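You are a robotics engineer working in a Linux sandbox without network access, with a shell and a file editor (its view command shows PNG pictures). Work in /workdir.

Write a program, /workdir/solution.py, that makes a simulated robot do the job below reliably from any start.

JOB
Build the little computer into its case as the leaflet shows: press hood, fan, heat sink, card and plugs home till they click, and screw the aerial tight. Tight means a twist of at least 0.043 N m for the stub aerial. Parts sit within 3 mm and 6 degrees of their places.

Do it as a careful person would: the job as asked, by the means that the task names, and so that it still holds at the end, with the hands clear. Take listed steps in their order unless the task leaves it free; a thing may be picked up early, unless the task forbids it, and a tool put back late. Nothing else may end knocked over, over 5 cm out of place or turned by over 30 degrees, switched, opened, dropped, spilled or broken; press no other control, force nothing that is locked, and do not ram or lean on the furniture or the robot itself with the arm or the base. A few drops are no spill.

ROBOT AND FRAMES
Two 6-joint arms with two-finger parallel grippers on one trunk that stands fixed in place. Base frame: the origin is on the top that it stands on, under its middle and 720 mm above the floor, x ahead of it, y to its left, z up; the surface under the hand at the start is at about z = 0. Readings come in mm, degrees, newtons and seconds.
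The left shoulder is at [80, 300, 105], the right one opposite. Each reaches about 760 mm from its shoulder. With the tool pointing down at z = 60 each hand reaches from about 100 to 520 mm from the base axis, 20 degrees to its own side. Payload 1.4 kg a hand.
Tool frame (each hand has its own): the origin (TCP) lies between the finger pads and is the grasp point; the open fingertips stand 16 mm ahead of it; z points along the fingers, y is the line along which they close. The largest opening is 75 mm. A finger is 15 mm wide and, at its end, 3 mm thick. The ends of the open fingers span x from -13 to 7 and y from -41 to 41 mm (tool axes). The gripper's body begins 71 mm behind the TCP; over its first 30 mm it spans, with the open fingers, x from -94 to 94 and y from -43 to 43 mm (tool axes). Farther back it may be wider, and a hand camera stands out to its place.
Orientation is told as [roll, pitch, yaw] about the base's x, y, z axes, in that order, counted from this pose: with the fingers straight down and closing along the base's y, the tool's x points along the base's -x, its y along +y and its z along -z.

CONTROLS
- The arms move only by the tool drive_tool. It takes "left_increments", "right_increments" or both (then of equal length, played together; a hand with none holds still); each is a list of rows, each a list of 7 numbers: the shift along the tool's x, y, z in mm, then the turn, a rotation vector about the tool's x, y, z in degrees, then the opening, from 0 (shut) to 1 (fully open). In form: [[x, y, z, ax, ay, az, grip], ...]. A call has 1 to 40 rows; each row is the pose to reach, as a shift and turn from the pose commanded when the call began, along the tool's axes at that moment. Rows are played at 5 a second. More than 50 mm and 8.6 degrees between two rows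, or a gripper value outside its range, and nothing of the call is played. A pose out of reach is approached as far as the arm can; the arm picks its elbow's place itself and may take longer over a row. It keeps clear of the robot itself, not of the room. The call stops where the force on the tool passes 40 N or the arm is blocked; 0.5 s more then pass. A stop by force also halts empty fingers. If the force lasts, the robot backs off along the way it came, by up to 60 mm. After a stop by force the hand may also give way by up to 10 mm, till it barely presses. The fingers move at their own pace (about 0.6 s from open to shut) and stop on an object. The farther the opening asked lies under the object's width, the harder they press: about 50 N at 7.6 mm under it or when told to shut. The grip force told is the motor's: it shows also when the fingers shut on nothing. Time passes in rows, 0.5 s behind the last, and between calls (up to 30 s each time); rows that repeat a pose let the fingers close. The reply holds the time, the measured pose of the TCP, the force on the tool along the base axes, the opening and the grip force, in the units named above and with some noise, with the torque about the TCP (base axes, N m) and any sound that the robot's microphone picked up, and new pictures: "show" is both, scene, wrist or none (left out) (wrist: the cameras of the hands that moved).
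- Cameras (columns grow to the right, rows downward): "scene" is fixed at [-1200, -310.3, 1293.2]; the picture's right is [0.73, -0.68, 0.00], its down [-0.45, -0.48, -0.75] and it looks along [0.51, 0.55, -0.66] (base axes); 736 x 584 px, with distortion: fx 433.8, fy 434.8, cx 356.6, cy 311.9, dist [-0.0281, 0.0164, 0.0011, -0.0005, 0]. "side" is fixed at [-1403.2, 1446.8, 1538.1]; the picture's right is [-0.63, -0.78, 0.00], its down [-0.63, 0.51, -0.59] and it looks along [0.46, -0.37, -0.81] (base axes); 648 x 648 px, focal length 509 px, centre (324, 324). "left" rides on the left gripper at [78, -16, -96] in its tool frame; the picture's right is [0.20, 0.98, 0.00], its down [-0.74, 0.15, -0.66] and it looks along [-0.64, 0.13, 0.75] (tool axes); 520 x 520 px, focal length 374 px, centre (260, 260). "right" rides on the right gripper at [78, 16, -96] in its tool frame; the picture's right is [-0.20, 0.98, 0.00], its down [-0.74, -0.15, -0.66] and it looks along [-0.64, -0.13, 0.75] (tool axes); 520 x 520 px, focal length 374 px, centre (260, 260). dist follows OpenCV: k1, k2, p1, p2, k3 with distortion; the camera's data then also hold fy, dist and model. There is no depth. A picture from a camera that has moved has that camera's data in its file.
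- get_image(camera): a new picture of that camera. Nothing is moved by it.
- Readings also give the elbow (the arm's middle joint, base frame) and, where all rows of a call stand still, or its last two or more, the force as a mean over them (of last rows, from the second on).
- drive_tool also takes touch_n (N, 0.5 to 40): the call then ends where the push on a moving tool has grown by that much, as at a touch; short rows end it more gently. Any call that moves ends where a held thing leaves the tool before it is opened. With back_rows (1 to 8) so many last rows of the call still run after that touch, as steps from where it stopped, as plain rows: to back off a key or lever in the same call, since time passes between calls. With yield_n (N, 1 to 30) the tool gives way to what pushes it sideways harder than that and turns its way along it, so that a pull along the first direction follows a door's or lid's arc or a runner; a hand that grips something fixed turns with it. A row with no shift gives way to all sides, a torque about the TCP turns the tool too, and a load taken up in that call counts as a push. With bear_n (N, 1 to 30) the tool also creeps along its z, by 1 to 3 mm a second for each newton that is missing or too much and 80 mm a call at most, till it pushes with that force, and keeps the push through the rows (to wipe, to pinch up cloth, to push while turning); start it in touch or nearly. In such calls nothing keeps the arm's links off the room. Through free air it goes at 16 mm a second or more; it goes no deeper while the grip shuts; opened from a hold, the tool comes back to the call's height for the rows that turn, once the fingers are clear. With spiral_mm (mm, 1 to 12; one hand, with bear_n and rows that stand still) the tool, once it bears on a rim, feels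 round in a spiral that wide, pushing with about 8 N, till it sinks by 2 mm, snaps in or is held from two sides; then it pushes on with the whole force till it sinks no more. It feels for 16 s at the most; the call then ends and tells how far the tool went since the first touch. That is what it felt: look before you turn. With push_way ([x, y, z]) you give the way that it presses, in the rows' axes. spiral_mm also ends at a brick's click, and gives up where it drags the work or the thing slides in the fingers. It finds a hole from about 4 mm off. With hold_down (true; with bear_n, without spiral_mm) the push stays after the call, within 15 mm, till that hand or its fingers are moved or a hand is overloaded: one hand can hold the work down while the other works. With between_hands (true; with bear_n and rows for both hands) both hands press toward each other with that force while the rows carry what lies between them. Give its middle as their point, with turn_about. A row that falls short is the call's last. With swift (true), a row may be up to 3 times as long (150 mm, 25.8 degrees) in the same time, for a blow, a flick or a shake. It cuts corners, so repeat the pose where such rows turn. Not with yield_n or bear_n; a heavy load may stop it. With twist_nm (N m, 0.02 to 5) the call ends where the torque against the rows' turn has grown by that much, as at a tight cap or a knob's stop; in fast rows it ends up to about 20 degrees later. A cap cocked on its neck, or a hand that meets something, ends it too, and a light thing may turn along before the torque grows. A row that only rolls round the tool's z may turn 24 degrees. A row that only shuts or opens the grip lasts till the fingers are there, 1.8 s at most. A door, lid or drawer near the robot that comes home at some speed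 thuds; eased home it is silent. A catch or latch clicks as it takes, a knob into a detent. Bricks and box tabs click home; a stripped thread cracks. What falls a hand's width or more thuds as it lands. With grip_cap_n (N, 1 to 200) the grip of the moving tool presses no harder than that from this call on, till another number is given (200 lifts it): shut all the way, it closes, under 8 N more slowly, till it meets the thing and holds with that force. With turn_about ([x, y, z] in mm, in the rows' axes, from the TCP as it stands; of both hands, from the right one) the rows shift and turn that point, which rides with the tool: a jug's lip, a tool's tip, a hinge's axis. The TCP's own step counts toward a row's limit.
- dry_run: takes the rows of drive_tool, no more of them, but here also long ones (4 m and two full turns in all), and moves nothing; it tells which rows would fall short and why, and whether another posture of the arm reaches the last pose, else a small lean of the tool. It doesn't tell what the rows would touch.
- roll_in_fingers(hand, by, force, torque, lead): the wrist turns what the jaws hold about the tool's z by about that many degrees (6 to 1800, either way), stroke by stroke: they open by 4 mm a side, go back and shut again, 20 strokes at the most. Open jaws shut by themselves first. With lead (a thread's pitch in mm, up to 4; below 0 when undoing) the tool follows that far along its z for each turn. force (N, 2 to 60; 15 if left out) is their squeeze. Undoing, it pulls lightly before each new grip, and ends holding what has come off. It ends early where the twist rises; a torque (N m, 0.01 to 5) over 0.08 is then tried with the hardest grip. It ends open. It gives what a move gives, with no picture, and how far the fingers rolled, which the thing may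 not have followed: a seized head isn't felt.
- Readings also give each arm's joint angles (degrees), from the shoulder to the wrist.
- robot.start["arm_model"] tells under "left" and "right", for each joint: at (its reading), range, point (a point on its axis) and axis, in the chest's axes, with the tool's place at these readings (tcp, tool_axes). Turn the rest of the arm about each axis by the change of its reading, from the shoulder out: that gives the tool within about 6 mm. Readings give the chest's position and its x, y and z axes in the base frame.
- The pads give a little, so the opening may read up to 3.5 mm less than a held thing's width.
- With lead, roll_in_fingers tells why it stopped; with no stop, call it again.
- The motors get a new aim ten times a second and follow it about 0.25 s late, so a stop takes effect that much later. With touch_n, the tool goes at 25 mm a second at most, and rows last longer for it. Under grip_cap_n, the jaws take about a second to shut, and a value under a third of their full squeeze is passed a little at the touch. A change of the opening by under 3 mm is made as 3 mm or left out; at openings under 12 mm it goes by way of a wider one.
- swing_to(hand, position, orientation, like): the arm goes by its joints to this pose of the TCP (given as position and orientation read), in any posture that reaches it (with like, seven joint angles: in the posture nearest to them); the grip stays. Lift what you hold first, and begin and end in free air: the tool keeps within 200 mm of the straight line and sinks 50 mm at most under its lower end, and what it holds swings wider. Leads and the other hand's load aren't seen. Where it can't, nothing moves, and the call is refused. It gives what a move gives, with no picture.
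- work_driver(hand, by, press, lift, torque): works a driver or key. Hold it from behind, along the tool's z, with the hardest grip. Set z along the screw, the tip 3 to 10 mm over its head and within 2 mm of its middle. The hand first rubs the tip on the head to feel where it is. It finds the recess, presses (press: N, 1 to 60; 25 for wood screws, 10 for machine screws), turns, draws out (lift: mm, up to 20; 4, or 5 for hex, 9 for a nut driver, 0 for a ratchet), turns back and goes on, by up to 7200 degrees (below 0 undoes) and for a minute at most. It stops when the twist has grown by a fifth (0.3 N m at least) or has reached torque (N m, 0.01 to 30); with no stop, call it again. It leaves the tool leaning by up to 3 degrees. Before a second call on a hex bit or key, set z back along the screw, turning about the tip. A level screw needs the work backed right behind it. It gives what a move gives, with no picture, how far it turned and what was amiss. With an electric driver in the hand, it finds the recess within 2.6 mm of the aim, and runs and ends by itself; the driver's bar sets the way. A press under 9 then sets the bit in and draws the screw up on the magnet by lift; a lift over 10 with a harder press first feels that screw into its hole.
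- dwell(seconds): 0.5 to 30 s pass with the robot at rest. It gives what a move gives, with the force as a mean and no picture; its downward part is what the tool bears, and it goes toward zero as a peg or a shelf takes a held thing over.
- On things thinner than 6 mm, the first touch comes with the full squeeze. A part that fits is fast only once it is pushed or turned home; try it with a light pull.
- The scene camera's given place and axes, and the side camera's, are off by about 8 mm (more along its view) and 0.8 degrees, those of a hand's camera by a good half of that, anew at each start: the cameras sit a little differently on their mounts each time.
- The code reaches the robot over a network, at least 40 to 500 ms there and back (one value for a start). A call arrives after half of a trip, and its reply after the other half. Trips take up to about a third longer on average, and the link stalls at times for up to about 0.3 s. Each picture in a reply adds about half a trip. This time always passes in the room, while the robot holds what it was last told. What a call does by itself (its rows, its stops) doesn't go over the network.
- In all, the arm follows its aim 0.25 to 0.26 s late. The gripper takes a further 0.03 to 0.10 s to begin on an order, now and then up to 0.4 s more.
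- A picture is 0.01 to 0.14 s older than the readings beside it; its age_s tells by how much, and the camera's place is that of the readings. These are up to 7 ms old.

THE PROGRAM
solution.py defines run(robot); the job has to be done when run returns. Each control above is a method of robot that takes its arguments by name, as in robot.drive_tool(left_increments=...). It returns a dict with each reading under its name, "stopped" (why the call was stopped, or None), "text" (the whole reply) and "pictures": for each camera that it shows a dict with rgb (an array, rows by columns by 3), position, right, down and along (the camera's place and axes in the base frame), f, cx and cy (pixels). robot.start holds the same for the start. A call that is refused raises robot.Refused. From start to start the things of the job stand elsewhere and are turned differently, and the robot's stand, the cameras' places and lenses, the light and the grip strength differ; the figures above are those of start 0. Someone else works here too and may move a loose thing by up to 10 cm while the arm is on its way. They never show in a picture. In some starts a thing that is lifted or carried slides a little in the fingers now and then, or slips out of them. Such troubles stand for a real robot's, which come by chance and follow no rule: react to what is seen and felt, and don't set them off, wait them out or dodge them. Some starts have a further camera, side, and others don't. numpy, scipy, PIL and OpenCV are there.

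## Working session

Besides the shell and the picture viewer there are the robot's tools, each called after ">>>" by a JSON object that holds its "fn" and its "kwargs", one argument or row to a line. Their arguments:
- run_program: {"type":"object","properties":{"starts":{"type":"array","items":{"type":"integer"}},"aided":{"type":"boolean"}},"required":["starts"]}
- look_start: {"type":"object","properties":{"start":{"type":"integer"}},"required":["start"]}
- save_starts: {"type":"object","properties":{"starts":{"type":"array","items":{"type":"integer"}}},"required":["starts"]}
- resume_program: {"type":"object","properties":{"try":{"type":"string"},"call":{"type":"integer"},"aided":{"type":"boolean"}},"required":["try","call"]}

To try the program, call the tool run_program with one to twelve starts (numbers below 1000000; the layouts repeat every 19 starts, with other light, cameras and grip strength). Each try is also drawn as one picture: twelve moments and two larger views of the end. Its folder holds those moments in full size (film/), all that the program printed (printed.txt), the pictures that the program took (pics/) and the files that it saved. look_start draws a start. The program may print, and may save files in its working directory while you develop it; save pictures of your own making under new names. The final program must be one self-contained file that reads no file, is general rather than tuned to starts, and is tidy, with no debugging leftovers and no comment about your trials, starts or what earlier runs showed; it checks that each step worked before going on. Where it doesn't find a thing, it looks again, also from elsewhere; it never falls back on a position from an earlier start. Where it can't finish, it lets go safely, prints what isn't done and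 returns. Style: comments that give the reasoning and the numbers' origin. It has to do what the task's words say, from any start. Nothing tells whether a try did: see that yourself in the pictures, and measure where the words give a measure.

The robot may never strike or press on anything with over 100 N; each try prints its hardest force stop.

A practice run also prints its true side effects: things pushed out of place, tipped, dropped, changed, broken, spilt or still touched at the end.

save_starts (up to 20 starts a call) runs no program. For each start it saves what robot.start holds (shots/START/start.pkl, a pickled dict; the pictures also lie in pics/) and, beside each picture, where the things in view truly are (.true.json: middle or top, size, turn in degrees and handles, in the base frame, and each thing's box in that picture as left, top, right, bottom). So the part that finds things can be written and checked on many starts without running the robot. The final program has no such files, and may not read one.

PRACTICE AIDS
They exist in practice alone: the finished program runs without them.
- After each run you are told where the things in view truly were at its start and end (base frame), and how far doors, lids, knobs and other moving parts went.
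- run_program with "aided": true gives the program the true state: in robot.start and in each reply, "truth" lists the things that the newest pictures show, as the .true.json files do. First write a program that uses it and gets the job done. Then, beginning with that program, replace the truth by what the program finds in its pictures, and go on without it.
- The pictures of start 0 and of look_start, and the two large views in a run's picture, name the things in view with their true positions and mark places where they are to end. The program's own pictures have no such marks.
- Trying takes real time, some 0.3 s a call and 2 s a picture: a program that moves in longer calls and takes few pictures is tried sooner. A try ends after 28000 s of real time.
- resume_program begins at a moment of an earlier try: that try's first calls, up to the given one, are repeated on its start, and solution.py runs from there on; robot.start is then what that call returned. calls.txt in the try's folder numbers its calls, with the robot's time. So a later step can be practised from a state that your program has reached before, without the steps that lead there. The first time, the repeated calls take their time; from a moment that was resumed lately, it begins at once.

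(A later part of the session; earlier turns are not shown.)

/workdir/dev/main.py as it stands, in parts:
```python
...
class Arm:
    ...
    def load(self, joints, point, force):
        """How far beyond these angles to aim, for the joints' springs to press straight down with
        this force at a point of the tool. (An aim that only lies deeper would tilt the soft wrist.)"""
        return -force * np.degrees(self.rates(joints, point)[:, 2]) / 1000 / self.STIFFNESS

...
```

View /tmp/a.png

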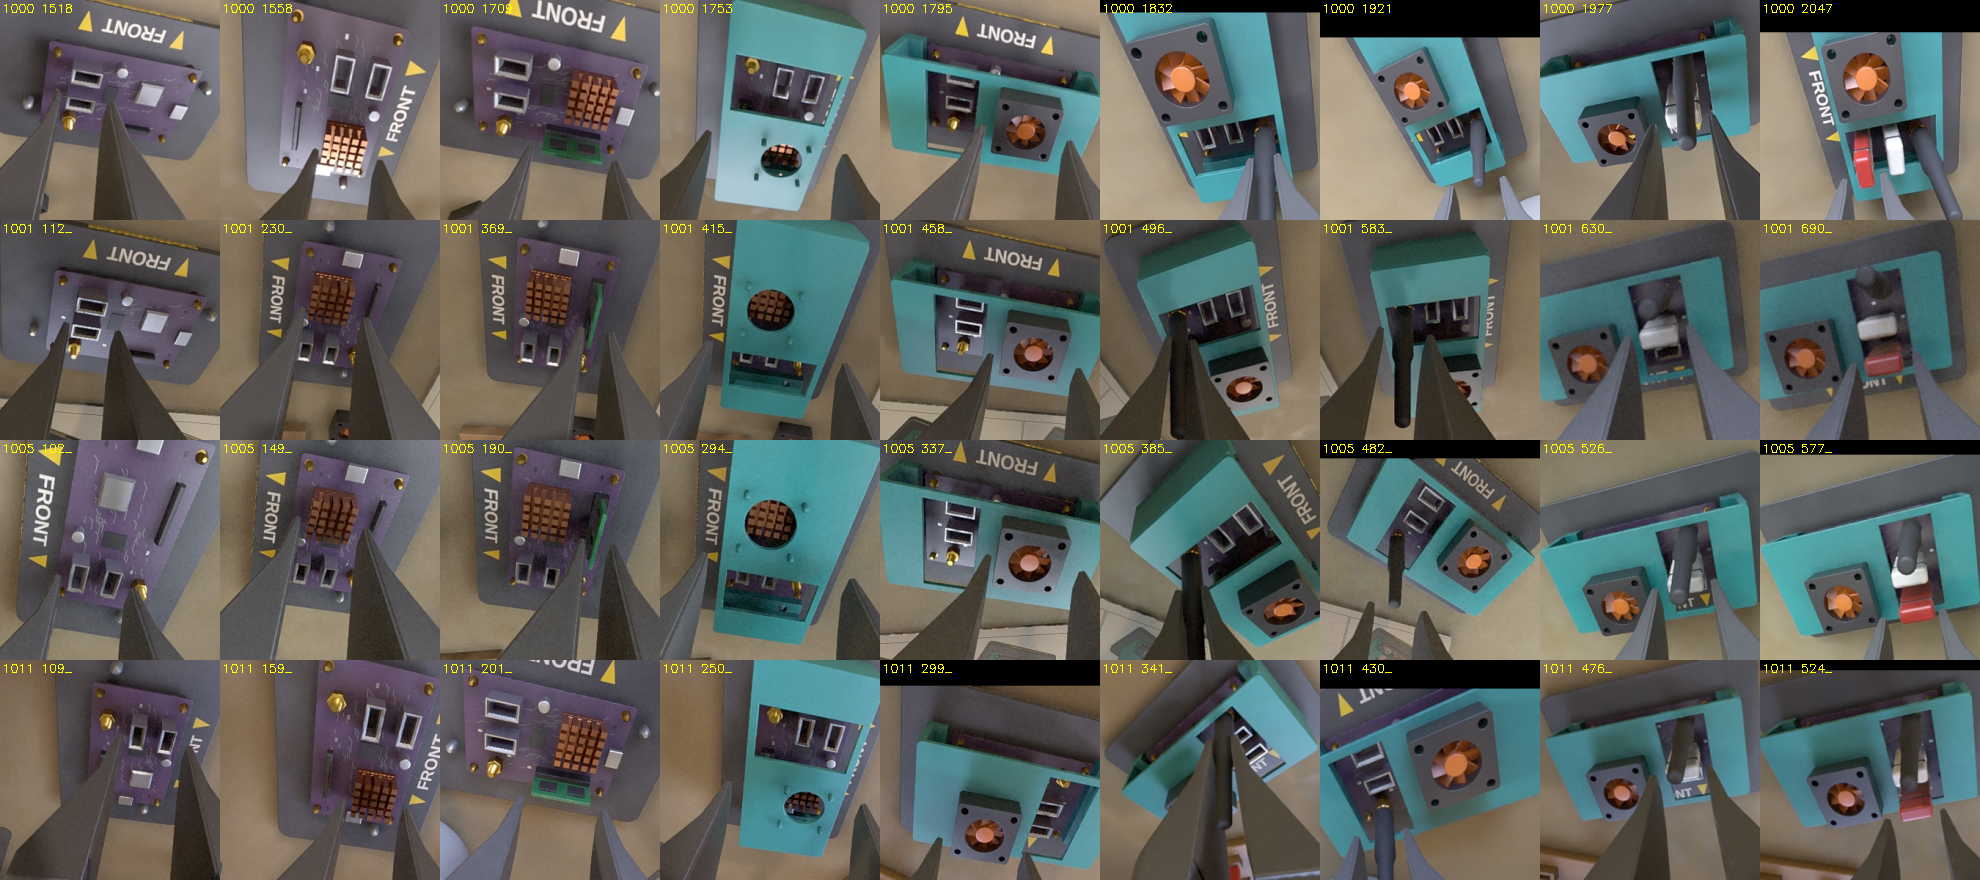

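>>> {"fn": "run_program", "kwargs": {
  "starts": [1012,1013,1014,1015,1016,1017,1018,1019,1020,1021,1022,1023]
}}

```text
start 1012: the program ran to its end; ended at 587 s after 517 calls; force stops 0; side effects: none; picture: runs/044_start1012/film.png
truly, at the start (base frame, mm): case base middle [301.0, -321.0, 12.0], turned 83.0 degrees; computer board middle [354.0, -171.0, 9.0], turned 49.0 degrees; heat sink middle [132.0, -152.0, 9.0], turned 59.0 degrees; servo card middle [144.0, -402.0, 13.0], turned 165.0 degrees; case hood middle [444.0, -30.0, 22.0], turned 84.0 degrees; cooling fan middle [203.0, -253.0, 8.0], turned 54.0 degrees; stub aerial middle [207.0, -561.0, 58.0], turned -76.0 degrees; trackball receiver middle [168.0, -568.0, 37.0], turned -76.0 degrees; memory stick middle [154.0, -514.0, 41.0], turned -76.0 degrees; resin ball middle [427.0, 235.0, 33.0], turned -90.0 degrees; ball rest middle [427.0, 235.0, 6.0], turned -90.0 degrees; key cap middle [347.0, 235.0, 8.0], turned -90.0 degrees; trackball base middle [311.0, 380.0, 36.0], turned -90.0 degrees; key switch middle [287.0, 240.0, 11.0], turned -90.0 degrees; leaflet middle [549.0, -361.0, 118.0], turned -88.0 degrees; key cap middle [347.0, 170.0, 8.0], turned -90.0 degrees
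truly, at the end (base frame, mm): case base middle [301.0, -321.0, 12.0], turned 83.0 degrees; computer board middle [301.0, -320.0, 25.0], turned 83.0 degrees; heat sink middle [306.0, -339.0, 27.0], turned -98.0 degrees; servo card middle [280.0, -332.0, 31.0], turned -97.0 degrees; case hood middle [301.0, -321.0, 32.0], turned 83.0 degrees; cooling fan middle [307.0, -340.0, 56.0], turned 82.0 degrees; stub aerial middle [286.0, -292.0, 71.0], turned 83.0 degrees; trackball receiver middle [304.0, -298.0, 45.0], turned -97.0 degrees; memory stick middle [320.0, -301.0, 49.0], turned -97.0 degrees; trackball base middle [311.0, 380.0, 36.0], turned -90.0 degrees; key switch middle [287.0, 240.0, 11.0], turned -90.0 degrees; key cap middle [347.0, 235.0, 8.0], turned -90.0 degrees; wheel sensor middle [229.0, 525.0, 27.0], turned -90.0 degrees; wheel sensor middle [285.0, 525.0, 27.0], turned -90.0 degrees; switch board middle [222.0, 195.0, 7.0], turned -90.0 degrees; key switch middle [287.0, 185.0, 11.0], turned -90.0 degrees
Done: all parts are in, and the aerial is tight.

start 1013: the program ran to its end; ended at 709 s after 609 calls; force stops 0; side effects: none; picture: runs/044_start1013/film.png
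truly, at the start (base frame, mm): case base middle [288.0, 92.0, 12.0], turned 6.0 degrees; computer board middle [195.0, 214.0, 9.0], turned 19.0 degrees; heat sink middle [150.0, 33.0, 9.0], turned 28.0 degrees; servo card middle [319.0, -56.0, 13.0], turned -3.0 degrees; case hood middle [366.0, 329.0, 22.0], turned -88.0 degrees; cooling fan middle [102.0, -128.0, 8.0], turned 94.0 degrees; stub aerial middle [275.0, -198.0, 58.0], turned -102.0 degrees; trackball receiver middle [236.0, -188.0, 37.0], turned -102.0 degrees; memory stick middle [248.0, -133.0, 41.0], turned -102.0 degrees; trackball ball middle [392.0, -305.0, 25.0], turned 26.0 degrees; small dish middle [392.0, -305.0, 11.0], turned -76.0 degrees; wrist rest middle [307.0, 430.0, 12.0], turned 0.0 degrees; small dish middle [232.0, 345.0, 11.0], turned -90.0 degrees; plug holder middle [261.0, -165.0, 11.0], turned -102.0 degrees; key cap middle [347.0, 520.0, 8.0], turned -90.0 degrees; leaflet middle [548.0, 52.0, 118.0], turned -90.0 degrees
truly, at the end (base frame, mm): case base middle [288.0, 92.0, 12.0], turned 6.0 degrees; computer board middle [287.0, 92.0, 25.0], turned 6.0 degrees; heat sink middle [270.0, 82.0, 27.0], turned 96.0 degrees; case hood middle [288.0, 92.0, 32.0], turned 6.0 degrees; cooling fan middle [270.0, 82.0, 56.0], turned 96.0 degrees; stub aerial middle [311.0, 112.0, 71.0], turned -145.0 degrees; trackball receiver middle [309.0, 94.0, 45.0], turned 5.0 degrees; memory stick middle [311.0, 77.0, 49.0], turned 6.0 degrees; small dish middle [232.0, 345.0, 11.0], turned -90.0 degrees; wrist rest middle [307.0, 430.0, 12.0], turned 0.0 degrees; trackball ball middle [392.0, -305.0, 25.0], turned 26.0 degrees; small dish middle [392.0, -305.0, 11.0], turned -76.0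 degrees; plug holder middle [261.0, -164.0, 11.0], turned -103.0 degrees; key cap middle [347.0, 520.0, 8.0], turned -90.0 degrees; switch board middle [222.0, 545.0, 7.0], turned -90.0 degrees; key cap middle [347.0, 585.0, 8.0], turned -90.0 degrees
Trouble with the receiver: the fingers do not get round the receiver.
Done: all parts are in, and the aerial is tight.

start 1014: the program ran to its end; ended at 794 s after 647 calls; force stops 0; side effects: none; picture: runs/044_start1014/film.png
truly, at the start (base frame, mm): case base middle [276.0, 92.0, 12.0], turned -173.0 degrees; computer board middle [81.0, 111.0, 9.0], turned -52.0 degrees; heat sink middle [408.0, 99.0, 9.0], turned 108.0 degrees; servo card middle [169.0, -56.0, 13.0], turned -117.0 degrees; case hood middle [337.0, 233.0, 22.0], turned 11.0 degrees; cooling fan middle [403.0, -216.0, 8.0], turned -134.0 degrees; stub aerial middle [357.0, -109.0, 58.0], turned -109.0 degrees; trackball receiver middle [320.0, -94.0, 37.0], turned -109.0 degrees; memory stick middle [338.0, -41.0, 41.0], turned -109.0 degrees; trackball ball middle [245.0, -212.0, 25.0], turned 8.0 degrees; small dish middle [245.0, -212.0, 11.0], turned -94.0 degrees; small dish middle [232.0, 395.0, 11.0], turned -90.0 degrees; wrist rest middle [307.0, 480.0, 12.0], turned 0.0 degrees; plug holder middle [348.0, -74.0, 11.0], turned -109.0 degrees; key cap middle [347.0, 570.0, 8.0], turned -90.0 degrees; leaflet middle [578.0, 38.0, 118.0], turned -87.0 degrees
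truly, at the end (base frame, mm): case base middle [276.0, 92.0, 12.0], turned -173.0 degrees; computer board middle [276.0, 92.0, 25.0], turned -173.0 degrees; heat sink middle [292.0, 102.0, 27.0], turned -173.0 degrees; servo card middle [292.0, 75.0, 31.0], turned 6.0 degrees; case hood middle [276.0, 92.0, 32.0], turned -173.0 degrees; cooling fan middle [293.0, 102.0, 56.0], turned 7.0 degrees; stub aerial middle [252.0, 71.0, 71.0], turned -113.0 degrees; trackball receiver middle [254.0, 89.0, 45.0], turned -173.0 degrees; memory stick middle [251.0, 106.0, 49.0], turned -174.0 degrees; small dish middle [232.0, 395.0, 11.0], turned -90.0 degrees; trackball ball middle [245.0, -212.0, 25.0], turned 8.0 degrees; wrist rest middle [307.0, 480.0, 12.0], turned 0.0 degrees; small dish middle [245.0, -212.0, 11.0], turned -94.0 degrees; key cap middle [347.0, 570.0, 8.0], turned -90.0 degrees; switch board middle [222.0, 595.0, 7.0], turned -90.0 degrees; plug holder middle [349.0, -75.0, 11.0], turned -108.0 degrees
Done: all parts are in, and the aerial is tight.

start 1015: the program ran to its end; ended at 606 s after 624 calls; force stops 0; side effects: none; picture: runs/044_start1015/film.png
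truly, at the start (base frame, mm): case base middle [187.0, 14.0, 12.0], turned 170.0 degrees; computer board middle [244.0, 172.0, 9.0], turned -34.0 degrees; heat sink middle [367.0, 91.0, 9.0], turned 94.0 degrees; servo card middle [147.0, 115.0, 13.0], turned -137.0 degrees; case hood middle [299.0, 313.0, 22.0], turned 98.0 degrees; cooling fan middle [109.0, -188.0, 8.0], turned 17.0 degrees; stub aerial middle [243.0, -160.0, 58.0], turned -62.0 degrees; trackball receiver middle [207.0, -177.0, 37.0], turned -62.0 degrees; memory stick middle [181.0, -127.0, 41.0], turned -62.0 degrees; leaflet middle [523.0, 136.0, 118.0], turned -92.0 degrees; trackball ball middle [178.0, -291.0, 25.0], turned -11.0 degrees; small dish middle [178.0, -291.0, 11.0], turned -113.0 degrees; wrist rest middle [257.0, 480.0, 12.0], turned 0.0 degrees; small dish middle [182.0, 395.0, 11.0], turned -90.0 degrees; plug holder middle [212.0, -143.0, 11.0], turned -62.0 degrees; key cap middle [297.0, 570.0, 8.0], turned -90.0 degrees
truly, at the end (base frame, mm): case base middle [187.0, 14.0, 12.0], turned 170.0 degrees; computer board middle [187.0, 14.0, 25.0], turned 170.0 degrees; heat sink middle [206.0, 19.0, 27.0], turned -10.0 degrees; servo card middle [198.0, -7.0, 31.0], turned 171.0 degrees; case hood middle [187.0, 14.0, 32.0], turned 169.0 degrees; cooling fan middle [206.0, 18.0, 56.0], turned 79.0 degrees; stub aerial middle [159.0, 1.0, 71.0], turned -41.0 degrees; trackball receiver middle [166.0, 18.0, 45.0], turned -9.0 degrees; memory stick middle [168.0, 34.0, 49.0], turned -11.0 degrees; trackball ball middle [178.0, -291.0, 25.0], turned -11.0 degrees; small dish middle [182.0, 395.0, 11.0], turned -90.0 degrees; small dish middle [178.0, -291.0, 11.0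], turned -113.0 degrees; wrist rest middle [257.0, 480.0, 12.0], turned 0.0 degrees; plug holder middle [212.0, -143.0, 11.0], turned -62.0 degrees; key cap middle [297.0, 570.0, 8.0], turned -90.0 degrees; switch board middle [172.0, 595.0, 7.0], turned -90.0 degrees
Trouble with the heat sink: the heat sink is not where it was.
Trouble with the fan: the right arm would fall short.
Done: all parts are in, and the aerial is tight.

start 1016: the program ran to its end; ended at 966 s after 968 calls; force stops 0; side effects: none; picture: runs/044_start1016/film.png
truly, at the start (base frame, mm): case base middle [180.0, 9.0, 12.0], turned -42.0 degrees; computer board middle [172.0, 179.0, 9.0], turned 79.0 degrees; heat sink middle [52.0, 65.0, 9.0], turned 24.0 degrees; servo card middle [252.0, -247.0, 13.0], turned -63.0 degrees; case hood middle [296.0, 217.0, 22.0], turned -4.0 degrees; cooling fan middle [20.0, -105.0, 8.0], turned 93.0 degrees; stub aerial middle [247.0, -190.0, 58.0], turned -82.0 degrees; trackball receiver middle [207.0, -193.0, 37.0], turned -82.0 degrees; memory stick middle [199.0, -138.0, 41.0], turned -82.0 degrees; leaflet middle [481.0, -100.0, 118.0], turned -90.0 degrees; wrist rest middle [257.0, 430.0, 12.0], turned 0.0 degrees; small dish middle [194.0, -348.0, 11.0], turned -76.0 degrees; plug holder middle [223.0, -163.0, 11.0], turned -82.0 degrees; small dish middle [182.0, 345.0, 11.0], turned -90.0 degrees; key cap middle [297.0, 520.0, 8.0], turned -90.0 degrees; resin ball middle [377.0, 585.0, 33.0], turned -90.0 degrees
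truly, at the end (base frame, mm): case base middle [180.0, 9.0, 12.0], turned -42.0 degrees; computer board middle [181.0, 9.0, 25.0], turned -42.0 degrees; heat sink middle [162.0, 15.0, 27.0], turned -42.0 degrees; servo card middle [183.0, 33.0, 31.0], turned 138.0 degrees; case hood middle [180.0, 9.0, 32.0], turned -42.0 degrees; cooling fan middle [162.0, 16.0, 56.0], turned 48.0 degrees; stub aerial middle [212.0, 5.0, 71.0], turned -42.0 degrees; trackball receiver middle [197.0, -5.0, 45.0], turned -43.0 degrees; memory stick middle [186.0, -18.0, 49.0], turned -42.0 degrees; trackball ball middle [194.0, -348.0, 25.0], turned 26.0 degrees; small dish middle [194.0, -348.0, 11.0], turned -76.0 degrees; wrist rest middle [257.0, 430.0, 12.0], turned 0.0 degrees; small dish middle [182.0, 345.0, 11.0], turned -90.0 degrees; key cap middle [297.0, 520.0, 8.0], turned -90.0 degrees; key switch middle [237.0, 535.0, 11.0], turned -90.0 degrees; plug holder middle [222.0, -164.0, 11.0], turned -83.0 degrees
Trouble with the heat sink: the heat sink is not where it was.
Trouble with the heat sink: the left arm was stopped: out of reach.
Done: all parts are in, and the aerial is tight.

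start 1017: the program ran to its end; ended at 799 s after 622 calls; force stops 0; side effects: none; picture: runs/044_start1017/film.png
truly, at the start (base frame, mm): case base middle [251.0, 11.0, 12.0], turned 171.0 degrees; computer board middle [115.0, 165.0, 9.0], turned -136.0 degrees; heat sink middle [280.0, 165.0, 9.0], turned 5.0 degrees; servo card middle [165.0, -252.0, 13.0], turned 34.0 degrees; case hood middle [419.0, 186.0, 22.0], turned 85.0 degrees; cooling fan middle [192.0, -137.0, 8.0], turned 138.0 degrees; stub aerial middle [321.0, -173.0, 58.0], turned -85.0 degrees; trackball receiver middle [281.0, -175.0, 37.0], turned -85.0 degrees; memory stick middle [276.0, -119.0, 41.0], turned -85.0 degrees; trackball ball middle [283.0, -307.0, 25.0], turned -19.0 degrees; wrist rest middle [307.0, 380.0, 12.0], turned 0.0 degrees; small dish middle [283.0, -307.0, 11.0], turned -121.0 degrees; small dish middle [232.0, 295.0, 11.0], turned -90.0 degrees; key cap middle [347.0, 470.0, 8.0], turned -90.0 degrees; plug holder middle [298.0, -145.0, 11.0], turned -85.0 degrees; leaflet middle [552.0, -109.0, 118.0], turned -94.0 degrees
truly, at the end (base frame, mm): case base middle [251.0, 11.0, 12.0], turned 171.0 degrees; computer board middle [251.0, 11.0, 25.0], turned 171.0 degrees; heat sink middle [270.0, 16.0, 27.0], turned 81.0 degrees; servo card middle [262.0, -10.0, 31.0], turned -8.0 degrees; case hood middle [251.0, 11.0, 32.0], turned 171.0 degrees; cooling fan middle [270.0, 16.0, 56.0], turned 81.0 degrees; stub aerial middle [222.0, -2.0, 71.0], turned 171.0 degrees; trackball receiver middle [229.0, 15.0, 45.0], turned -8.0 degrees; memory stick middle [232.0, 32.0, 49.0], turned 170.0 degrees; trackball ball middle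 [283.0, -307.0, 25.0], turned -19.0 degrees; wrist rest middle [307.0, 380.0, 12.0], turned 0.0 degrees; small dish middle [283.0, -307.0, 11.0], turned -121.0 degrees; small dish middle [232.0, 295.0, 11.0], turned -90.0 degrees; key switch middle [287.0, 485.0, 11.0], turned -90.0 degrees; key cap middle [347.0, 470.0, 8.0], turned -90.0 degrees; switch board middle [222.0, 495.0, 7.0], turned -90.0 degrees
Trouble with the card: the right arm would fall short.
Done: all parts are in, and the aerial is tight.

start 1018: the program ran to its end; ended at 656 s after 509 calls; force stops 0; side effects: none; picture: runs/044_start1018/film.png
truly, at the start (base frame, mm): case base middle [335.0, -60.0, 12.0], turned -104.0 degrees; computer board middle [201.0, 185.0, 9.0], turned 132.0 degrees; heat sink middle [343.0, -186.0, 9.0], turned -29.0 degrees; servo card middle [188.0, 16.0, 13.0], turned -5.0 degrees; case hood middle [433.0, 284.0, 22.0], turned 34.0 degrees; cooling fan middle [218.0, -334.0, 8.0], turned -129.0 degrees; stub aerial middle [187.0, -178.0, 58.0], turned -111.0 degrees; trackball receiver middle [151.0, -161.0, 37.0], turned -111.0 degrees; memory stick middle [171.0, -109.0, 41.0], turned -111.0 degrees; trackball ball middle [384.0, -302.0, 25.0], turned 27.0 degrees; small dish middle [384.0, -302.0, 11.0], turned -75.0 degrees; wrist rest middle [307.0, 380.0, 12.0], turned 0.0 degrees; small dish middle [232.0, 295.0, 11.0], turned -90.0 degrees; key cap middle [347.0, 470.0, 8.0], turned -90.0 degrees; key switch middle [287.0, 485.0, 11.0], turned -90.0 degrees; resin ball middle [427.0, 535.0, 33.0], turned -90.0 degrees
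truly, at the end (base frame, mm): case base middle [335.0, -60.0, 12.0], turned -104.0 degrees; computer board middle [335.0, -61.0, 25.0], turned -104.0 degrees; heat sink middle [332.0, -41.0, 27.0], turned 76.0 degrees; servo card middle [357.0, -52.0, 31.0], turned 76.0 degrees; case hood middle [335.0, -60.0, 32.0], turned -104.0 degrees; cooling fan middle [332.0, -41.0, 56.0], turned -104.0 degrees; stub aerial middle [347.0, -90.0, 71.0], turned 106.0 degrees; trackball receiver middle [330.0, -82.0, 45.0], turned -104.0 degrees; memory stick middle [314.0, -78.0, 49.0], turned -104.0 degrees; wrist rest middle [307.0, 380.0, 12.0], turned 0.0 degrees; small dish middle [232.0, 295.0, 11.0], turned -90.0 degrees; trackball ball middle [384.0, -302.0, 25.0], turned 27.0 degrees; key switch middle [287.0, 485.0, 11.0], turned -90.0 degrees; small dish middle [384.0, -302.0, 11.0], turned -75.0 degrees; key cap middle [347.0, 470.0, 8.0], turned -90.0 degrees; switch board middle [222.0, 495.0, 7.0], turned -90.0 degrees
Done: all parts are in, and the aerial is tight.

start 1019: the program ran to its end; ended at 355 s after 858 calls; force stops 0; side effects: none; picture: runs/044_start1019/film.png
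truly, at the start (base frame, mm): case base middle [183.0, 33.0, 12.0], turned 178.0 degrees; computer board middle [34.0, 153.0, 9.0], turned 120.0 degrees; heat sink middle [334.0, 50.0, 9.0], turned -85.0 degrees; servo card middle [149.0, -291.0, 13.0], turned 51.0 degrees; case hood middle [326.0, 154.0, 22.0], turned -93.0 degrees; cooling fan middle [128.0, -94.0, 8.0], turned 126.0 degrees; stub aerial middle [291.0, -216.0, 58.0], turned -95.0 degrees; trackball receiver middle [251.0, -210.0, 37.0], turned -95.0 degrees; memory stick middle [256.0, -155.0, 41.0], turned -95.0 degrees; plug holder middle [273.0, -184.0, 11.0], turned -95.0 degrees; trackball ball middle [219.0, -317.0, 25.0], turned -13.0 degrees; small dish middle [219.0, -317.0, 11.0], turned -115.0 degrees; wrist rest middle [257.0, 430.0, 12.0], turned 0.0 degrees; leaflet middle [512.0, -95.0, 118.0], turned -86.0 degrees; small dish middle [182.0, 345.0, 11.0], turned -90.0 degrees; key cap middle [297.0, 520.0, 8.0], turned -90.0 degrees
truly, at the end (base frame, mm): case base middle [183.0, 33.0, 12.0], turned 178.0 degrees; computer board middle [22.0, 169.0, 9.0], turned 126.0 degrees; heat sink middle [334.0, 50.0, 9.0], turned -85.0 degrees; servo card middle [149.0, -291.0, 13.0], turned 51.0 degrees; case hood middle [326.0, 154.0, 22.0], turned -93.0 degrees; cooling fan middle [128.0, -94.0, 8.0], turned 126.0 degrees; stub aerial middle [291.0, -216.0, 58.0], turned -95.0 degrees; trackball receiver middle [251.0, -210.0, 37.0], turned -95.0 degrees; memory stick middle [256.0, -155.0, 41.0], turned -95.0 degrees; trackball ball middle [219.0, -317.0, 25.0], turned -13.0 degrees; small dish middle [219.0, -317.0, 11.0], turned -115.0 degrees; wrist rest middle [257.0,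 430.0, 12.0], turned 0.0 degrees; small dish middle [182.0, 345.0, 11.0], turned -90.0 degrees; key cap middle [297.0, 520.0, 8.0], turned -90.0 degrees; plug holder middle [273.0, -184.0, 11.0], turned -95.0 degrees; key switch middle [237.0, 535.0, 11.0], turned -90.0 degrees
Trouble with the board: the right arm would fall short.
Trouble with the board: the left arm would fall short.
Trouble with the board: the right arm would fall short.
Trouble with the board: the right arm would fall short.
Trouble with the board: the right arm would fall short.
Trouble with the board: the right arm would fall short.
Trouble with the board: the right arm would fall short.
Trouble with the board: the right arm would fall short.
Trouble with the board: the right arm would fall short.
Trouble with the board: the right arm would fall short.
Trouble with the board: the right arm would fall short.
Trouble with the board: the right arm would fall short.
Giving up: the board has failed twelve times.
While clearing the hands: the right arm would fall short.
Not done: the board is not in its place; the heat sink is not in its place; the card is not in its place; the hood is not in its place; the fan is not in its place; the aerial is not in its place; the receiver is not in its place; the stick is not in its place; the aerial is not tight.

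start 1020: the program ran to its end; ended at 925 s after 792 calls; force stops 0; side effects: none; picture: runs/044_start1020/film.png
truly, at the start (base frame, mm): case base middle [260.0, 138.0, 12.0], turned -93.0 degrees; computer board middle [104.0, 124.0, 9.0], turned 127.0 degrees; heat sink middle [89.0, -3.0, 9.0], turned -131.0 degrees; servo card middle [146.0, 258.0, 13.0], turned -12.0 degrees; case hood middle [408.0, 375.0, 22.0], turned 112.0 degrees; cooling fan middle [294.0, -1.0, 8.0], turned -7.0 degrees; stub aerial middle [235.0, -94.0, 58.0], turned -88.0 degrees; trackball receiver middle [195.0, -94.0, 37.0], turned -88.0 degrees; memory stick middle [193.0, -38.0, 41.0], turned -88.0 degrees; trackball ball middle [317.0, -227.0, 25.0], turned 45.0 degrees; small dish middle [317.0, -227.0, 11.0], turned -57.0 degrees; leaflet middle [473.0, 64.0, 118.0], turned -89.0 degrees; small dish middle [182.0, 445.0, 11.0], turned -90.0 degrees; wrist rest middle [257.0, 530.0, 12.0], turned 0.0 degrees; plug holder middle [214.0, -65.0, 11.0], turned -88.0 degrees; key cap middle [297.0, 620.0, 8.0], turned -90.0 degrees
truly, at the end (base frame, mm): case base middle [260.0, 138.0, 12.0], turned -93.0 degrees; computer board middle [260.0, 137.0, 25.0], turned -93.0 degrees; case hood middle [260.0, 138.0, 32.0], turned -93.0 degrees; cooling fan middle [253.0, 156.0, 56.0], turned 87.0 degrees; stub aerial middle [277.0, 111.0, 71.0], turned 147.0 degrees; trackball receiver middle [259.0, 115.0, 45.0], turned 86.0 degrees; memory stick middle [242.0, 116.0, 49.0], turned 87.0 degrees; trackball ball middle [317.0, -227.0, 25.0], turned 45.0 degrees; small dish middle [182.0, 445.0, 11.0], turned -90.0 degrees; small dish middle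 [317.0, -227.0, 11.0], turned -57.0 degrees; wrist rest middle [257.0, 530.0, 12.0], turned 0.0 degrees; key cap middle [297.0, 620.0, 8.0], turned -90.0 degrees; plug holder middle [215.0, -63.0, 11.0], turned -88.0 degrees; switch board middle [172.0, 645.0, 7.0], turned -90.0 degrees; key cap middle [297.0, 685.0, 8.0], turned -90.0 degrees; key switch middle [237.0, 690.0, 11.0], turned -90.0 degrees
Trouble with the heat sink: the right arm was stopped: stopped in row 10 (right hand): the held thing left the tool; the commanded pose is now the measured one.
Trouble with the heat sink: the left arm was stopped: stopped in row 6 (left hand): the held thing left the tool; the commanded pose is now the measured one.
Done: all parts are in, and the aerial is tight.

start 1021: the program ran to its end; ended at 672 s after 629 calls; force stops 0; side effects: none; picture: runs/044_start1021/film.png
truly, at the start (base frame, mm): case base middle [268.0, 28.0, 12.0], turned 98.0 degrees; computer board middle [126.0, 24.0, 9.0], turned 46.0 degrees; heat sink middle [202.0, 144.0, 9.0], turned -172.0 degrees; servo card middle [175.0, -88.0, 13.0], turned 143.0 degrees; case hood middle [433.0, 323.0, 22.0], turned 70.0 degrees; cooling fan middle [122.0, -134.0, 8.0], turned -18.0 degrees; stub aerial middle [237.0, -215.0, 58.0], turned -100.0 degrees; trackball receiver middle [198.0, -206.0, 37.0], turned -100.0 degrees; memory stick middle [207.0, -151.0, 41.0], turned -100.0 degrees; trackball ball middle [265.0, -320.0, 25.0], turned 50.0 degrees; small dish middle [265.0, -320.0, 11.0], turned -52.0 degrees; wrist rest middle [257.0, 430.0, 12.0], turned 0.0 degrees; plug holder middle [222.0, -182.0, 11.0], turned -100.0 degrees; small dish middle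 [182.0, 345.0, 11.0], turned -90.0 degrees; key cap middle [297.0, 520.0, 8.0], turned -90.0 degrees; leaflet middle [466.0, 17.0, 118.0], turned -89.0 degrees
truly, at the end (base frame, mm): case base middle [268.0, 28.0, 12.0], turned 98.0 degrees; computer board middle [268.0, 27.0, 25.0], turned 98.0 degrees; servo card middle [251.0, 11.0, 31.0], turned 99.0 degrees; case hood middle [268.0, 28.0, 32.0], turned 98.0 degrees; cooling fan middle [279.0, 11.0, 56.0], turned 98.0 degrees; stub aerial middle [247.0, 50.0, 71.0], turned -172.0 degrees; memory stick middle [282.0, 51.0, 49.0], turned -82.0 degrees; trackball ball middle [265.0, -320.0, 25.0], turned 50.0 degrees; small dish middle [265.0, -320.0, 11.0], turned -52.0 degrees; wrist rest middle [257.0, 430.0, 12.0], turned 0.0 degrees; small dish middle [182.0, 345.0, 11.0], turned -90.0 degrees; key cap middle [297.0, 520.0, 8.0], turned -90.0 degrees; plug holder middle [223.0, -181.0, 11.0], turned -100.0 degrees; key switch middle [237.0, 535.0, 11.0], turned -90.0 degrees; switch board middle [172.0, 545.0, 7.0], turned -90.0 degrees; key cap middle [297.0, 585.0, 8.0], turned -90.0 degrees
Trouble with the board: the board is not where it was.
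Done: all parts are in, and the aerial is tight.

start 1022: the program ran to its end; ended at 530 s after 504 calls; force stops 0; side effects: none; picture: runs/044_start1022/film.png
truly, at the start (base frame, mm): case base middle [338.0, -267.0, 12.0], turned -100.0 degrees; computer board middle [94.0, -101.0, 9.0], turned -136.0 degrees; heat sink middle [345.0, -384.0, 9.0], turned 60.0 degrees; servo card middle [341.0, -448.0, 13.0], turned 144.0 degrees; case hood middle [349.0, -32.0, 22.0], turned -69.0 degrees; cooling fan middle [210.0, -206.0, 8.0], turned -173.0 degrees; stub aerial middle [279.0, -473.0, 58.0], turned -91.0 degrees; trackball receiver middle [239.0, -470.0, 37.0], turned -91.0 degrees; memory stick middle [241.0, -414.0, 41.0], turned -91.0 degrees; resin ball middle [427.0, 335.0, 33.0], turned -90.0 degrees; trackball ball middle [149.0, -539.0, 25.0], turned 2.0 degrees; small dish middle [149.0, -539.0, 11.0], turned -100.0 degrees; ball rest middle [427.0, 335.0, 6.0], turned -90.0 degrees; key cap middle [347.0, 270.0, 8.0], turned -90.0 degrees; key cap middle [347.0, 335.0, 8.0], turned -90.0 degrees; key switch middle [287.0, 285.0, 11.0], turned -90.0 degrees
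truly, at the end (base frame, mm): case base middle [338.0, -267.0, 12.0], turned -100.0 degrees; computer board middle [338.0, -267.0, 25.0], turned -99.0 degrees; heat sink middle [333.0, -248.0, 27.0], turned 171.0 degrees; servo card middle [359.0, -256.0, 31.0], turned -100.0 degrees; case hood middle [338.0, -267.0, 32.0], turned -99.0 degrees; cooling fan middle [333.0, -248.0, 56.0], turned 171.0 degrees; stub aerial middle [352.0, -296.0, 71.0], turned -99.0 degrees; trackball receiver middle [335.0, -289.0, 45.0], turned -98.0 degrees; memory stick middle [318.0, -286.0, 49.0], turned 81.0 degrees; key switch middle [287.0, 340.0, 11.0], turned -90.0 degrees; key switch middle [287.0, 285.0, 11.0], turned -90.0 degrees; switch board middle [222.0, 295.0, 7.0], turned -90.0 degrees; plug holder middle [261.0, -443.0, 11.0], turned -91.0 degrees; key cap middle [347.0, 335.0, 8.0], turned -90.0 degrees; key cap middle [347.0, 270.0, 8.0], turned -90.0 degrees; trackball base middle [311.0, 480.0, 36.0], turned -90.0 degrees
Done: all parts are in, and the aerial is tight.

start 1023: the program ran to its end; ended at 873 s after 718 calls; force stops 0; side effects: none; picture: runs/044_start1023/film.png
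truly, at the start (base frame, mm): case base middle [309.0, 2.0, 12.0], turned -72.0 degrees; computer board middle [190.0, 149.0, 9.0], turned 154.0 degrees; heat sink middle [429.0, 179.0, 9.0], turned -139.0 degrees; servo card middle [304.0, -116.0, 13.0], turned 37.0 degrees; case hood middle [396.0, 311.0, 22.0], turned -173.0 degrees; cooling fan middle [388.0, -255.0, 8.0], turned 163.0 degrees; stub aerial middle [267.0, -200.0, 58.0], turned -90.0 degrees; trackball receiver middle [227.0, -197.0, 37.0], turned -90.0 degrees; memory stick middle [227.0, -141.0, 41.0], turned -90.0 degrees; wrist rest middle [307.0, 430.0, 12.0], turned 0.0 degrees; small dish middle [232.0, 345.0, 11.0], turned -90.0 degrees; plug holder middle [247.0, -170.0, 11.0], turned -90.0 degrees; trackball ball middle [177.0, -280.0, 25.0], turned 9.0 degrees; small dish middle [177.0, -280.0, 11.0], turned -93.0 degrees; key cap middle [347.0, 520.0, 8.0], turned -90.0 degrees; leaflet middle [575.0, -88.0, 118.0], turned -86.0 degrees
truly, at the end (base frame, mm): case base middle [309.0, 2.0, 12.0], turned -72.0 degrees; computer board middle [309.0, 3.0, 25.0], turned -71.0 degrees; heat sink middle [296.0, 17.0, 27.0], turned 109.0 degrees; servo card middle [323.0, 22.0, 31.0], turned 108.0 degrees; case hood middle [309.0, 2.0, 32.0], turned -72.0 degrees; cooling fan middle [296.0, 17.0, 56.0], turned -162.0 degrees; stub aerial middle [335.0, -16.0, 71.0], turned -161.0 degrees; trackball receiver middle [316.0, -18.0, 45.0], turned -73.0 degrees; memory stick middle [300.0, -23.0, 49.0], turned -71.0 degrees; small dish middle [232.0, 345.0, 11.0], turned -90.0 degrees; trackball ball middle [177.0, -280.0, 25.0], turned 9.0 degrees; wrist rest middle [307.0, 430.0,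 12.0], turned 0.0 degrees; small dish middle [177.0, -280.0, 11.0], turned -93.0 degrees; plug holder middle [246.0, -170.0, 11.0], turned -90.0 degrees; key switch middle [287.0, 535.0, 11.0], turned -90.0 degrees; key cap middle [347.0, 520.0, 8.0], turned -90.0 degrees
Trouble with the hood: the fingers do not get round the hood.
Done: all parts are in, and the aerial is tight.
```

View /workdir/runs/044_start1019/film.png

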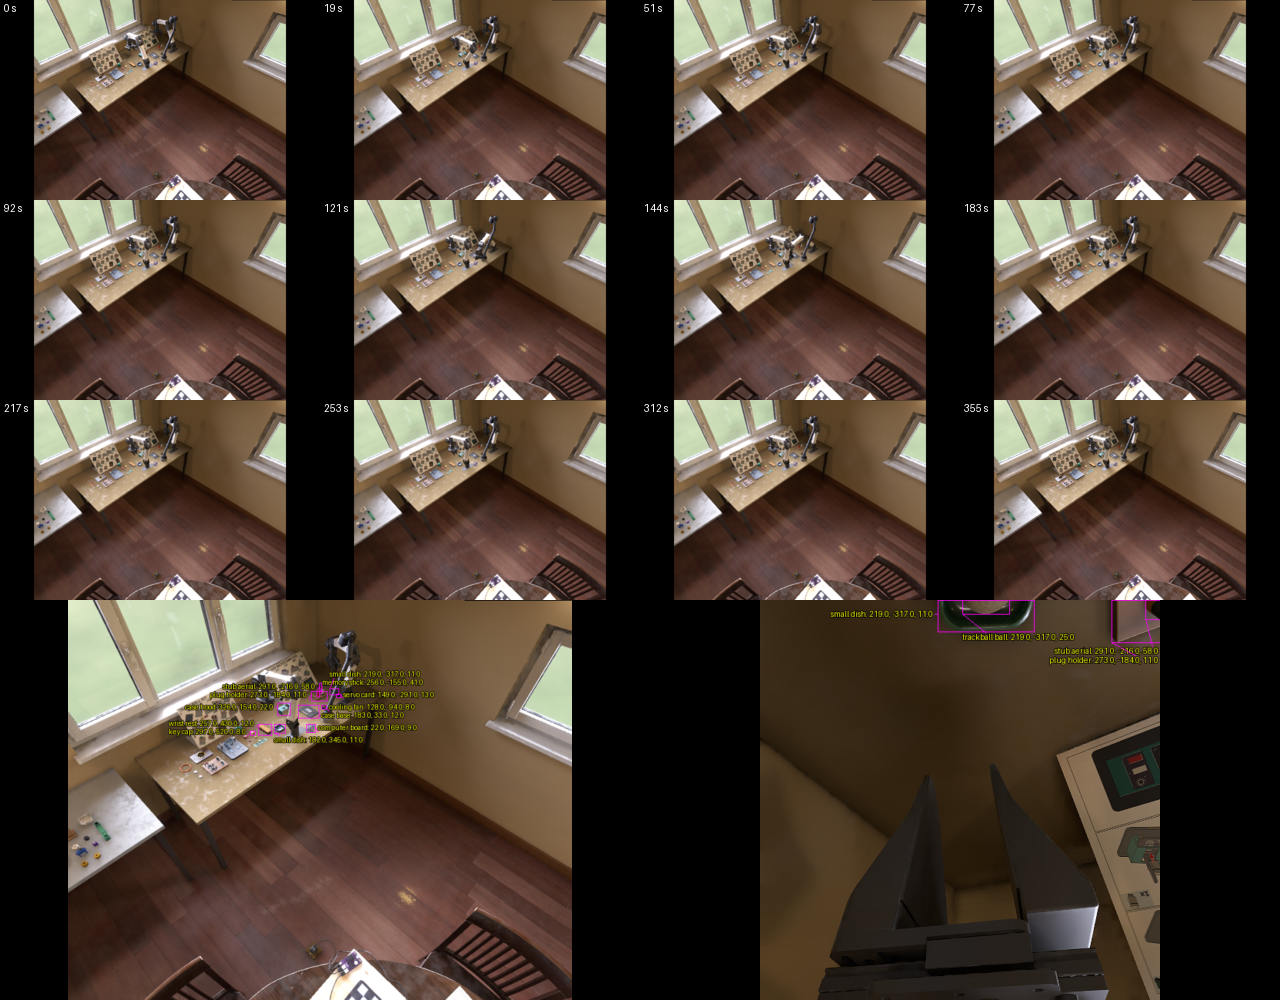

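```bash
cd /workdir; grep -n -v dry_run runs/044_start1019/calls.txt | tail -42 | awk '{printf "%s %s %s | ", $1,$2,$4}'; echo; ls runs/044_start1019/pics | grep png | sort -n | tail -25 | tr '\n' ' '; sed -n 1,77p src/p3_arm.py; sed -n 131,215p src/p3_arm.py
```

```text
240:240 139.4 drive_tool | 243:243 142.0 drive_tool | 245:245 143.3 swing_to | 246:246 144.2 swing_to | 247:247 145.5 drive_tool | 249:249 147.9 drive_tool | 252:252 150.7 drive_tool | 255:255 153.7 drive_tool | 258:258 156.5 drive_tool | 260:260 160.9 drive_tool | 262:262 162.6 drive_tool | 263:263 164.2 drive_tool | 265:265 166.3 drive_tool | 268:268 174.0 drive_tool | 347:347 195.5 drive_tool | 350:350 197.2 swing_to | 352:352 198.7 drive_tool | 353:353 199.6 swing_to | 356:356 203.1 drive_tool | 821:821 324.8 drive_tool | 824:824 327.8 drive_tool | 826:826 329.2 swing_to | 827:827 330.1 swing_to | 829:829 331.3 swing_to | 830:830 332.2 swing_to | 832:832 333.3 swing_to | 833:833 334.2 swing_to | 835:835 335.3 swing_to | 836:836 336.2 swing_to | 838:838 337.4 swing_to | 839:839 338.3 swing_to | 841:841 339.4 swing_to | 842:842 340.3 swing_to | 844:844 341.4 swing_to | 845:845 342.3 swing_to | 847:847 343.5 swing_to | 848:848 344.4 swing_to | 850:850 345.5 swing_to | 851:851 346.4 swing_to | 853:853 347.6 swing_to | 854:854 348.4 swing_to | 858:858 355.3 drive_tool | 
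036_right.png 039_right.png 043_right.png 046_right.png 050_right.png 053_right.png 057_right.png 239_right.png 243_right.png 246_right.png 248_right.png 250_right.png 252_right.png 255_right.png 259_right.png 262_right.png 272_right.png 275_right.png 279_right.png 281_right.png 283_right.png 287_right.png 371_left.png 855_right.png 858_right.png 

# ---------------------------------------------------------------------------------------------
# An arm as its motors read it.

class Arm:
    JOINTS = [0, 1, 3, 4, 5, 6]  # the third of the seven that are listed does not move
    # Friction stops each joint this far short of its aim. The amount repeats well, so a joint
    # that always arrives from the same side, aimed that much beyond, lands within 0.1 degrees.
    LAG = np.array([0.38, 0.95, 0.75, 0.58, 0.75, 0.6])
    # The sides to arrive from: those of a hand that sinks; the first and fifth cancel sideways.
    ARRIVE = np.array([1, 1, 1, -1, 1, 1])
    RUN_UP = np.array([0.7, 1.1, 1.1, 1.1, 1.0, 0.9])  # longer than a joint's jerk as it breaks loose
    JERK = 0.3  # a joint that breaks loose jumps about this far: smaller moves are left out
    STIFFNESS = np.array([1.4, 1.4, 1.4, 0.175, 0.175, 0.175])  # N m a degree, from lag and force readings

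    def __init__(self, robot, side):
        self.robot, self.side = robot, side
        model, chest = robot.start["arm_model"][side], robot.start["chest position"]
        self.zero = np.array(model["at"])[self.JOINTS]
        self.points = np.array(model["point"])[self.JOINTS] + chest
        self.axes = unit(np.array(model["axis"])[self.JOINTS])
        self.limits = np.array(model["range"], float)[self.JOINTS].T
        # Leaning back further or folding tighter, the arm would meet its own stand; at 12 degrees
        # the elbow is straight, and near that small moves of the tool need large ones of the joints.
        self.limits[0, 1], self.limits[:, 2], self.limits[1, 3] = -55, (22, 158), 86.5
        self.tool_at_zero = frame(np.transpose(model["tool_axes"]), np.add(model["tcp"], chest))
        self.clicks = 0
        self.read(robot.start)
        self.aim, self.doubt, self.grip = self.tool, 1.0, min(self.opening / WIDEST, 1)
        self.surprise = np.zeros(6)  #D

    def chain(self, joints):
        """The tool's pose, and a point and the axis of each joint."""
        m, points, axes = np.eye(4), [], []
        for point, axis, angle in zip(self.points, self.axes, joints - self.zero):
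            points.append(carry(m, point))
            axes.append(m[:3, :3] @ axis)
            link = pose(turn=axis * angle)
            link[:3, 3] = point - link[:3, :3] @ point
            m = m @ link
        return m @ self.tool_at_zero, np.array(points), np.array(axes)

    def forward(self, joints):
        return self.chain(joints)[0]

    def guess(self, goal):
        """Joint angles that point the arm at a pose, with the elbow up."""
        reach = goal[:2, 3] - self.points[0, :2]
        bearing, yaw = np.degrees(np.arctan2([reach[1], -goal[0, 1]], [reach[0], goal[1, 1]]))
        return np.array([bearing, 0, 0, 0, 0, wrap(bearing - yaw)]) * self.axes[0, 2] + (0, 20, 90, 70, 90, 0)

    def solve(self, goal, seed=None, margin=None):
        """Joint angles for a pose, or None. With a margin they keep so far inside their
        limits, and the tool leans as much as that needs."""
        joints, weights = np.array(self.guess(goal) if seed is None else seed, float), np.array([1, 1, 1, 0.5, 0.5, 0.5])
        for _ in range(25):
            tool, points, axes = self.chain(joints)
            error = weights * (np.kron(np.eye(2), tool[:3, :3]) @ diff(tool, goal))
            slopes = weights[:, None] * np.c_[np.radians(np.cross(axes, tool[:3, 3] - points)), axes].T
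            held, allowed = np.zeros(6), np.zeros(6)
            for _ in range(1 if margin is None else 3):
                move = np.linalg.solve(slopes.T @ slopes + np.diag(0.002 + held), slopes.T @ error + held * allowed)
                move *= 25 / max(np.abs(move).max(), 25)
                if margin is not None:
                    clipped = np.clip(joints + move, self.limits[0] + margin, self.limits[1] - margin) - joints
                    over = np.abs(clipped - move) > 1e-6
                    held[over], allowed[over] = 1e4, clipped[over]
            joints += move
            if np.abs(move).max() < 0.01:
                return joints if norm(error[:3]) < (0.1 if margin is None else 5) else None
        return None

    def slack(self, joints):
        """How far the joints stay from their limits, their lag allowed for."""
        return -np.inf if joints is None else (np.minimum(joints - self.limits[0], self.limits[1] - joints) - self.LAG).min()

                self.aim, self.doubt = self.tool, 1.0
                return False
        return True

    def steady(self):
        """Makes the aim certain again: a swing sets it, even one to where the tool already is."""
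        place = {key: self.reply[f"{self.side}_{key}"] for key in ("position", "orientation")}
        try:
            tool = self.tool
            self.read(self.robot.swing_to(hand=self.side, like=self.reply[self.side + "_joint angles"], **place))
            self.aim, self.doubt = tool, 0.1
        except self.robot.Refused:
            self.doubt = 1.0

    def between(self, start, end, stride, turn):
        count = 1
        while True:
            way = np.linspace(start, end, count + 1)
            tools = [self.forward(joints) for joints in way]
            steps = np.array([diff(a, b) for a, b in zip(tools, tools[1:])])
            excess = max(norm(steps[:, :3]).max() / stride, norm(steps[:, 3:]).max() / turn)
            if excess <= 1:
                return list(way[1:])
            count = max(count + 1, int(count * excess))

    def through(self, stops, stride=45, turn=8.2):
        """Joint angles from the first stop through the others, that move the tool by at most
        stride mm and turn degrees each (a row may have 50 and 8.6)."""
        return [joints for start, end in zip(stops, stops[1:]) for joints in self.between(start, end, stride, turn)]

    def follow(self, way, exact=False, **options):
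        """Plays joint angles through free air. Where the joints end, less the lag that their
        last motion leaves, shows what was really commanded. That is averaged into aim: each
        ending scatters by 0.15 degrees, and the lag changes by 0.3 over 30 degrees of travel."""
        expected = self.joints
        for joints in way:
            expected = np.clip(expected, joints - self.LAG, joints + self.LAG)
        doubt = self.doubt + min(norm(way[-1] - self.joints) / 100, 0.4) ** 2 + 0.003
        if not self.drive([self.forward(joints) for joints in way], **options):
            return False
        gain = 0 if self.push() > 6 else doubt / (doubt + (0.15 if exact else 0.5) ** 2)
        self.surprise = self.joints - expected  #D
        self.aim, self.doubt = self.forward(way[-1] + gain * (self.joints - expected)), doubt * (1 - gain)
        return True

    def leading(self, way):
        """Rows for a way that starts where the joints are. Each joint is aimed ahead by its lag from
        the first row on, so that all of them start together."""
        moves = np.diff(way, axis=0)
        ahead = self.LAG * np.clip(3 * moves / (np.abs(moves).mean(0) + 1e-9), -1, 1)
        return np.where(np.abs(moves).sum(0) > self.JERK, way[1:] + ahead, way[0])

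    def rates(self, joints, point):
        """How a point of the tool moves with each joint, in mm a degree."""
        tool, points, axes = self.chain(joints)
        return np.radians(np.cross(axes, carry(tool, point) - points))

    def load(self, joints, point, force):
        """How far beyond these angles to aim, for the joints' springs to press straight down with
        this force at a point of the tool. (An aim that only lies deeper would tilt the soft wrist.)"""
        return -force * np.degrees(self.rates(joints, point)[:, 2]) / 1000 / self.STIFFNESS

    def swing(self, joints, point, drop):
        """The joint angles after the shoulder alone has lowered a point of the tool by drop."""
        return joints - np.eye(6)[1] * drop / self.rates(joints, point)[1, 2]

    def landing(self, joints, point):
        """The rows that bring every joint to its angle from the usual side. Some run-ups are
        lengthened, so that the given point of the tool comes straight down."""
        sideways = (self.ARRIVE[:, None] * self.rates(joints, point))[:, :2].T
        longer = nnls(np.r_[sideways, np.diag([0.5, 9, 9, 0.3, 0.3, 9])], np.r_[-sideways @ self.RUN_UP, np.zeros(6)])[0]
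        run_up = self.ARRIVE * (self.RUN_UP + longer)
        rows = [-run_up - self.ARRIVE * self.LAG] * 2 + [self.ARRIVE * self.LAG - left * run_up for left in (0.85, 0.4, 0, 0)]
        return list(np.clip(joints + rows, self.limits[0] + 2, self.limits[1] - 2))


# ---------------------------------------------------------------------------------------------
# What is known: a tree of frames with one covariance over all of them (an error-state Kalman
# filter). A part hangs from the table, a hand or another part; a camera from its hand.

class Belief:
    # What a joint's gear gives under the hand's weight, in degrees for each mm of its lever.
    SAG = np.array([0, 0.0009, 0.0009, 0.006, 0.006, 0])
    BIAS = np.array([1.2, 1.2, 1.2, 1.5, 1.5, 2.5])  # the readings' lasting errors
    STRAY = np.array([0.12, 0.12, 0.12, 0.2, 0.2, 0.2])  # and those that change with the posture
```

```bash
cd /workdir; python - <<'E'
import cv2,numpy as np,json
n='239 246 252 255 259 262 272 275 279 281 283 287 371 855 858'.split()
T=[]
import glob
for k in n:
    f=glob.glob(f'runs/044_start1019/pics/{k}_*.png')[0]; im=cv2.resize(cv2.imread(f),(380,380)); im=(255*(im/255.)**0.6).astype('uint8')
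    cv2.putText(im,f.split('/')[-1]+str(json.load(open(f[:-3]+'json'))['position']),(2,14),0,0.45,(0,255,255)); T.append(im)
cv2.imwrite('/tmp/a.png',np.vstack([np.hstack(T[i:i+5]) for i in (0,5,10)]))
E
grep -n -v dry_run runs/044_start1019/calls.txt | sed -n 16,40p | awk '{printf "%s %s %s | ", $1,$2,$4}'
```

```text
46:46 62.8 drive_tool | 49:49 65.9 drive_tool | 52:52 71.9 drive_tool | 223:223 120.7 drive_tool | 226:226 123.7 drive_tool | 229:229 126.3 drive_tool | 231:231 128.3 drive_tool | 232:232 130.0 drive_tool | 234:234 132.4 drive_tool | 237:237 136.4 drive_tool | 240:240 139.4 drive_tool | 243:243 142.0 drive_tool | 245:245 143.3 swing_to | 246:246 144.2 swing_to | 247:247 145.5 drive_tool | 249:249 147.9 drive_tool | 252:252 150.7 drive_tool | 255:255 153.7 drive_tool | 258:258 156.5 drive_tool | 260:260 160.9 drive_tool | 262:262 162.6 drive_tool | 263:263 164.2 drive_tool | 265:265 166.3 drive_tool | 268:268 174.0 drive_tool | 347:347 195.5 drive_tool | 
```

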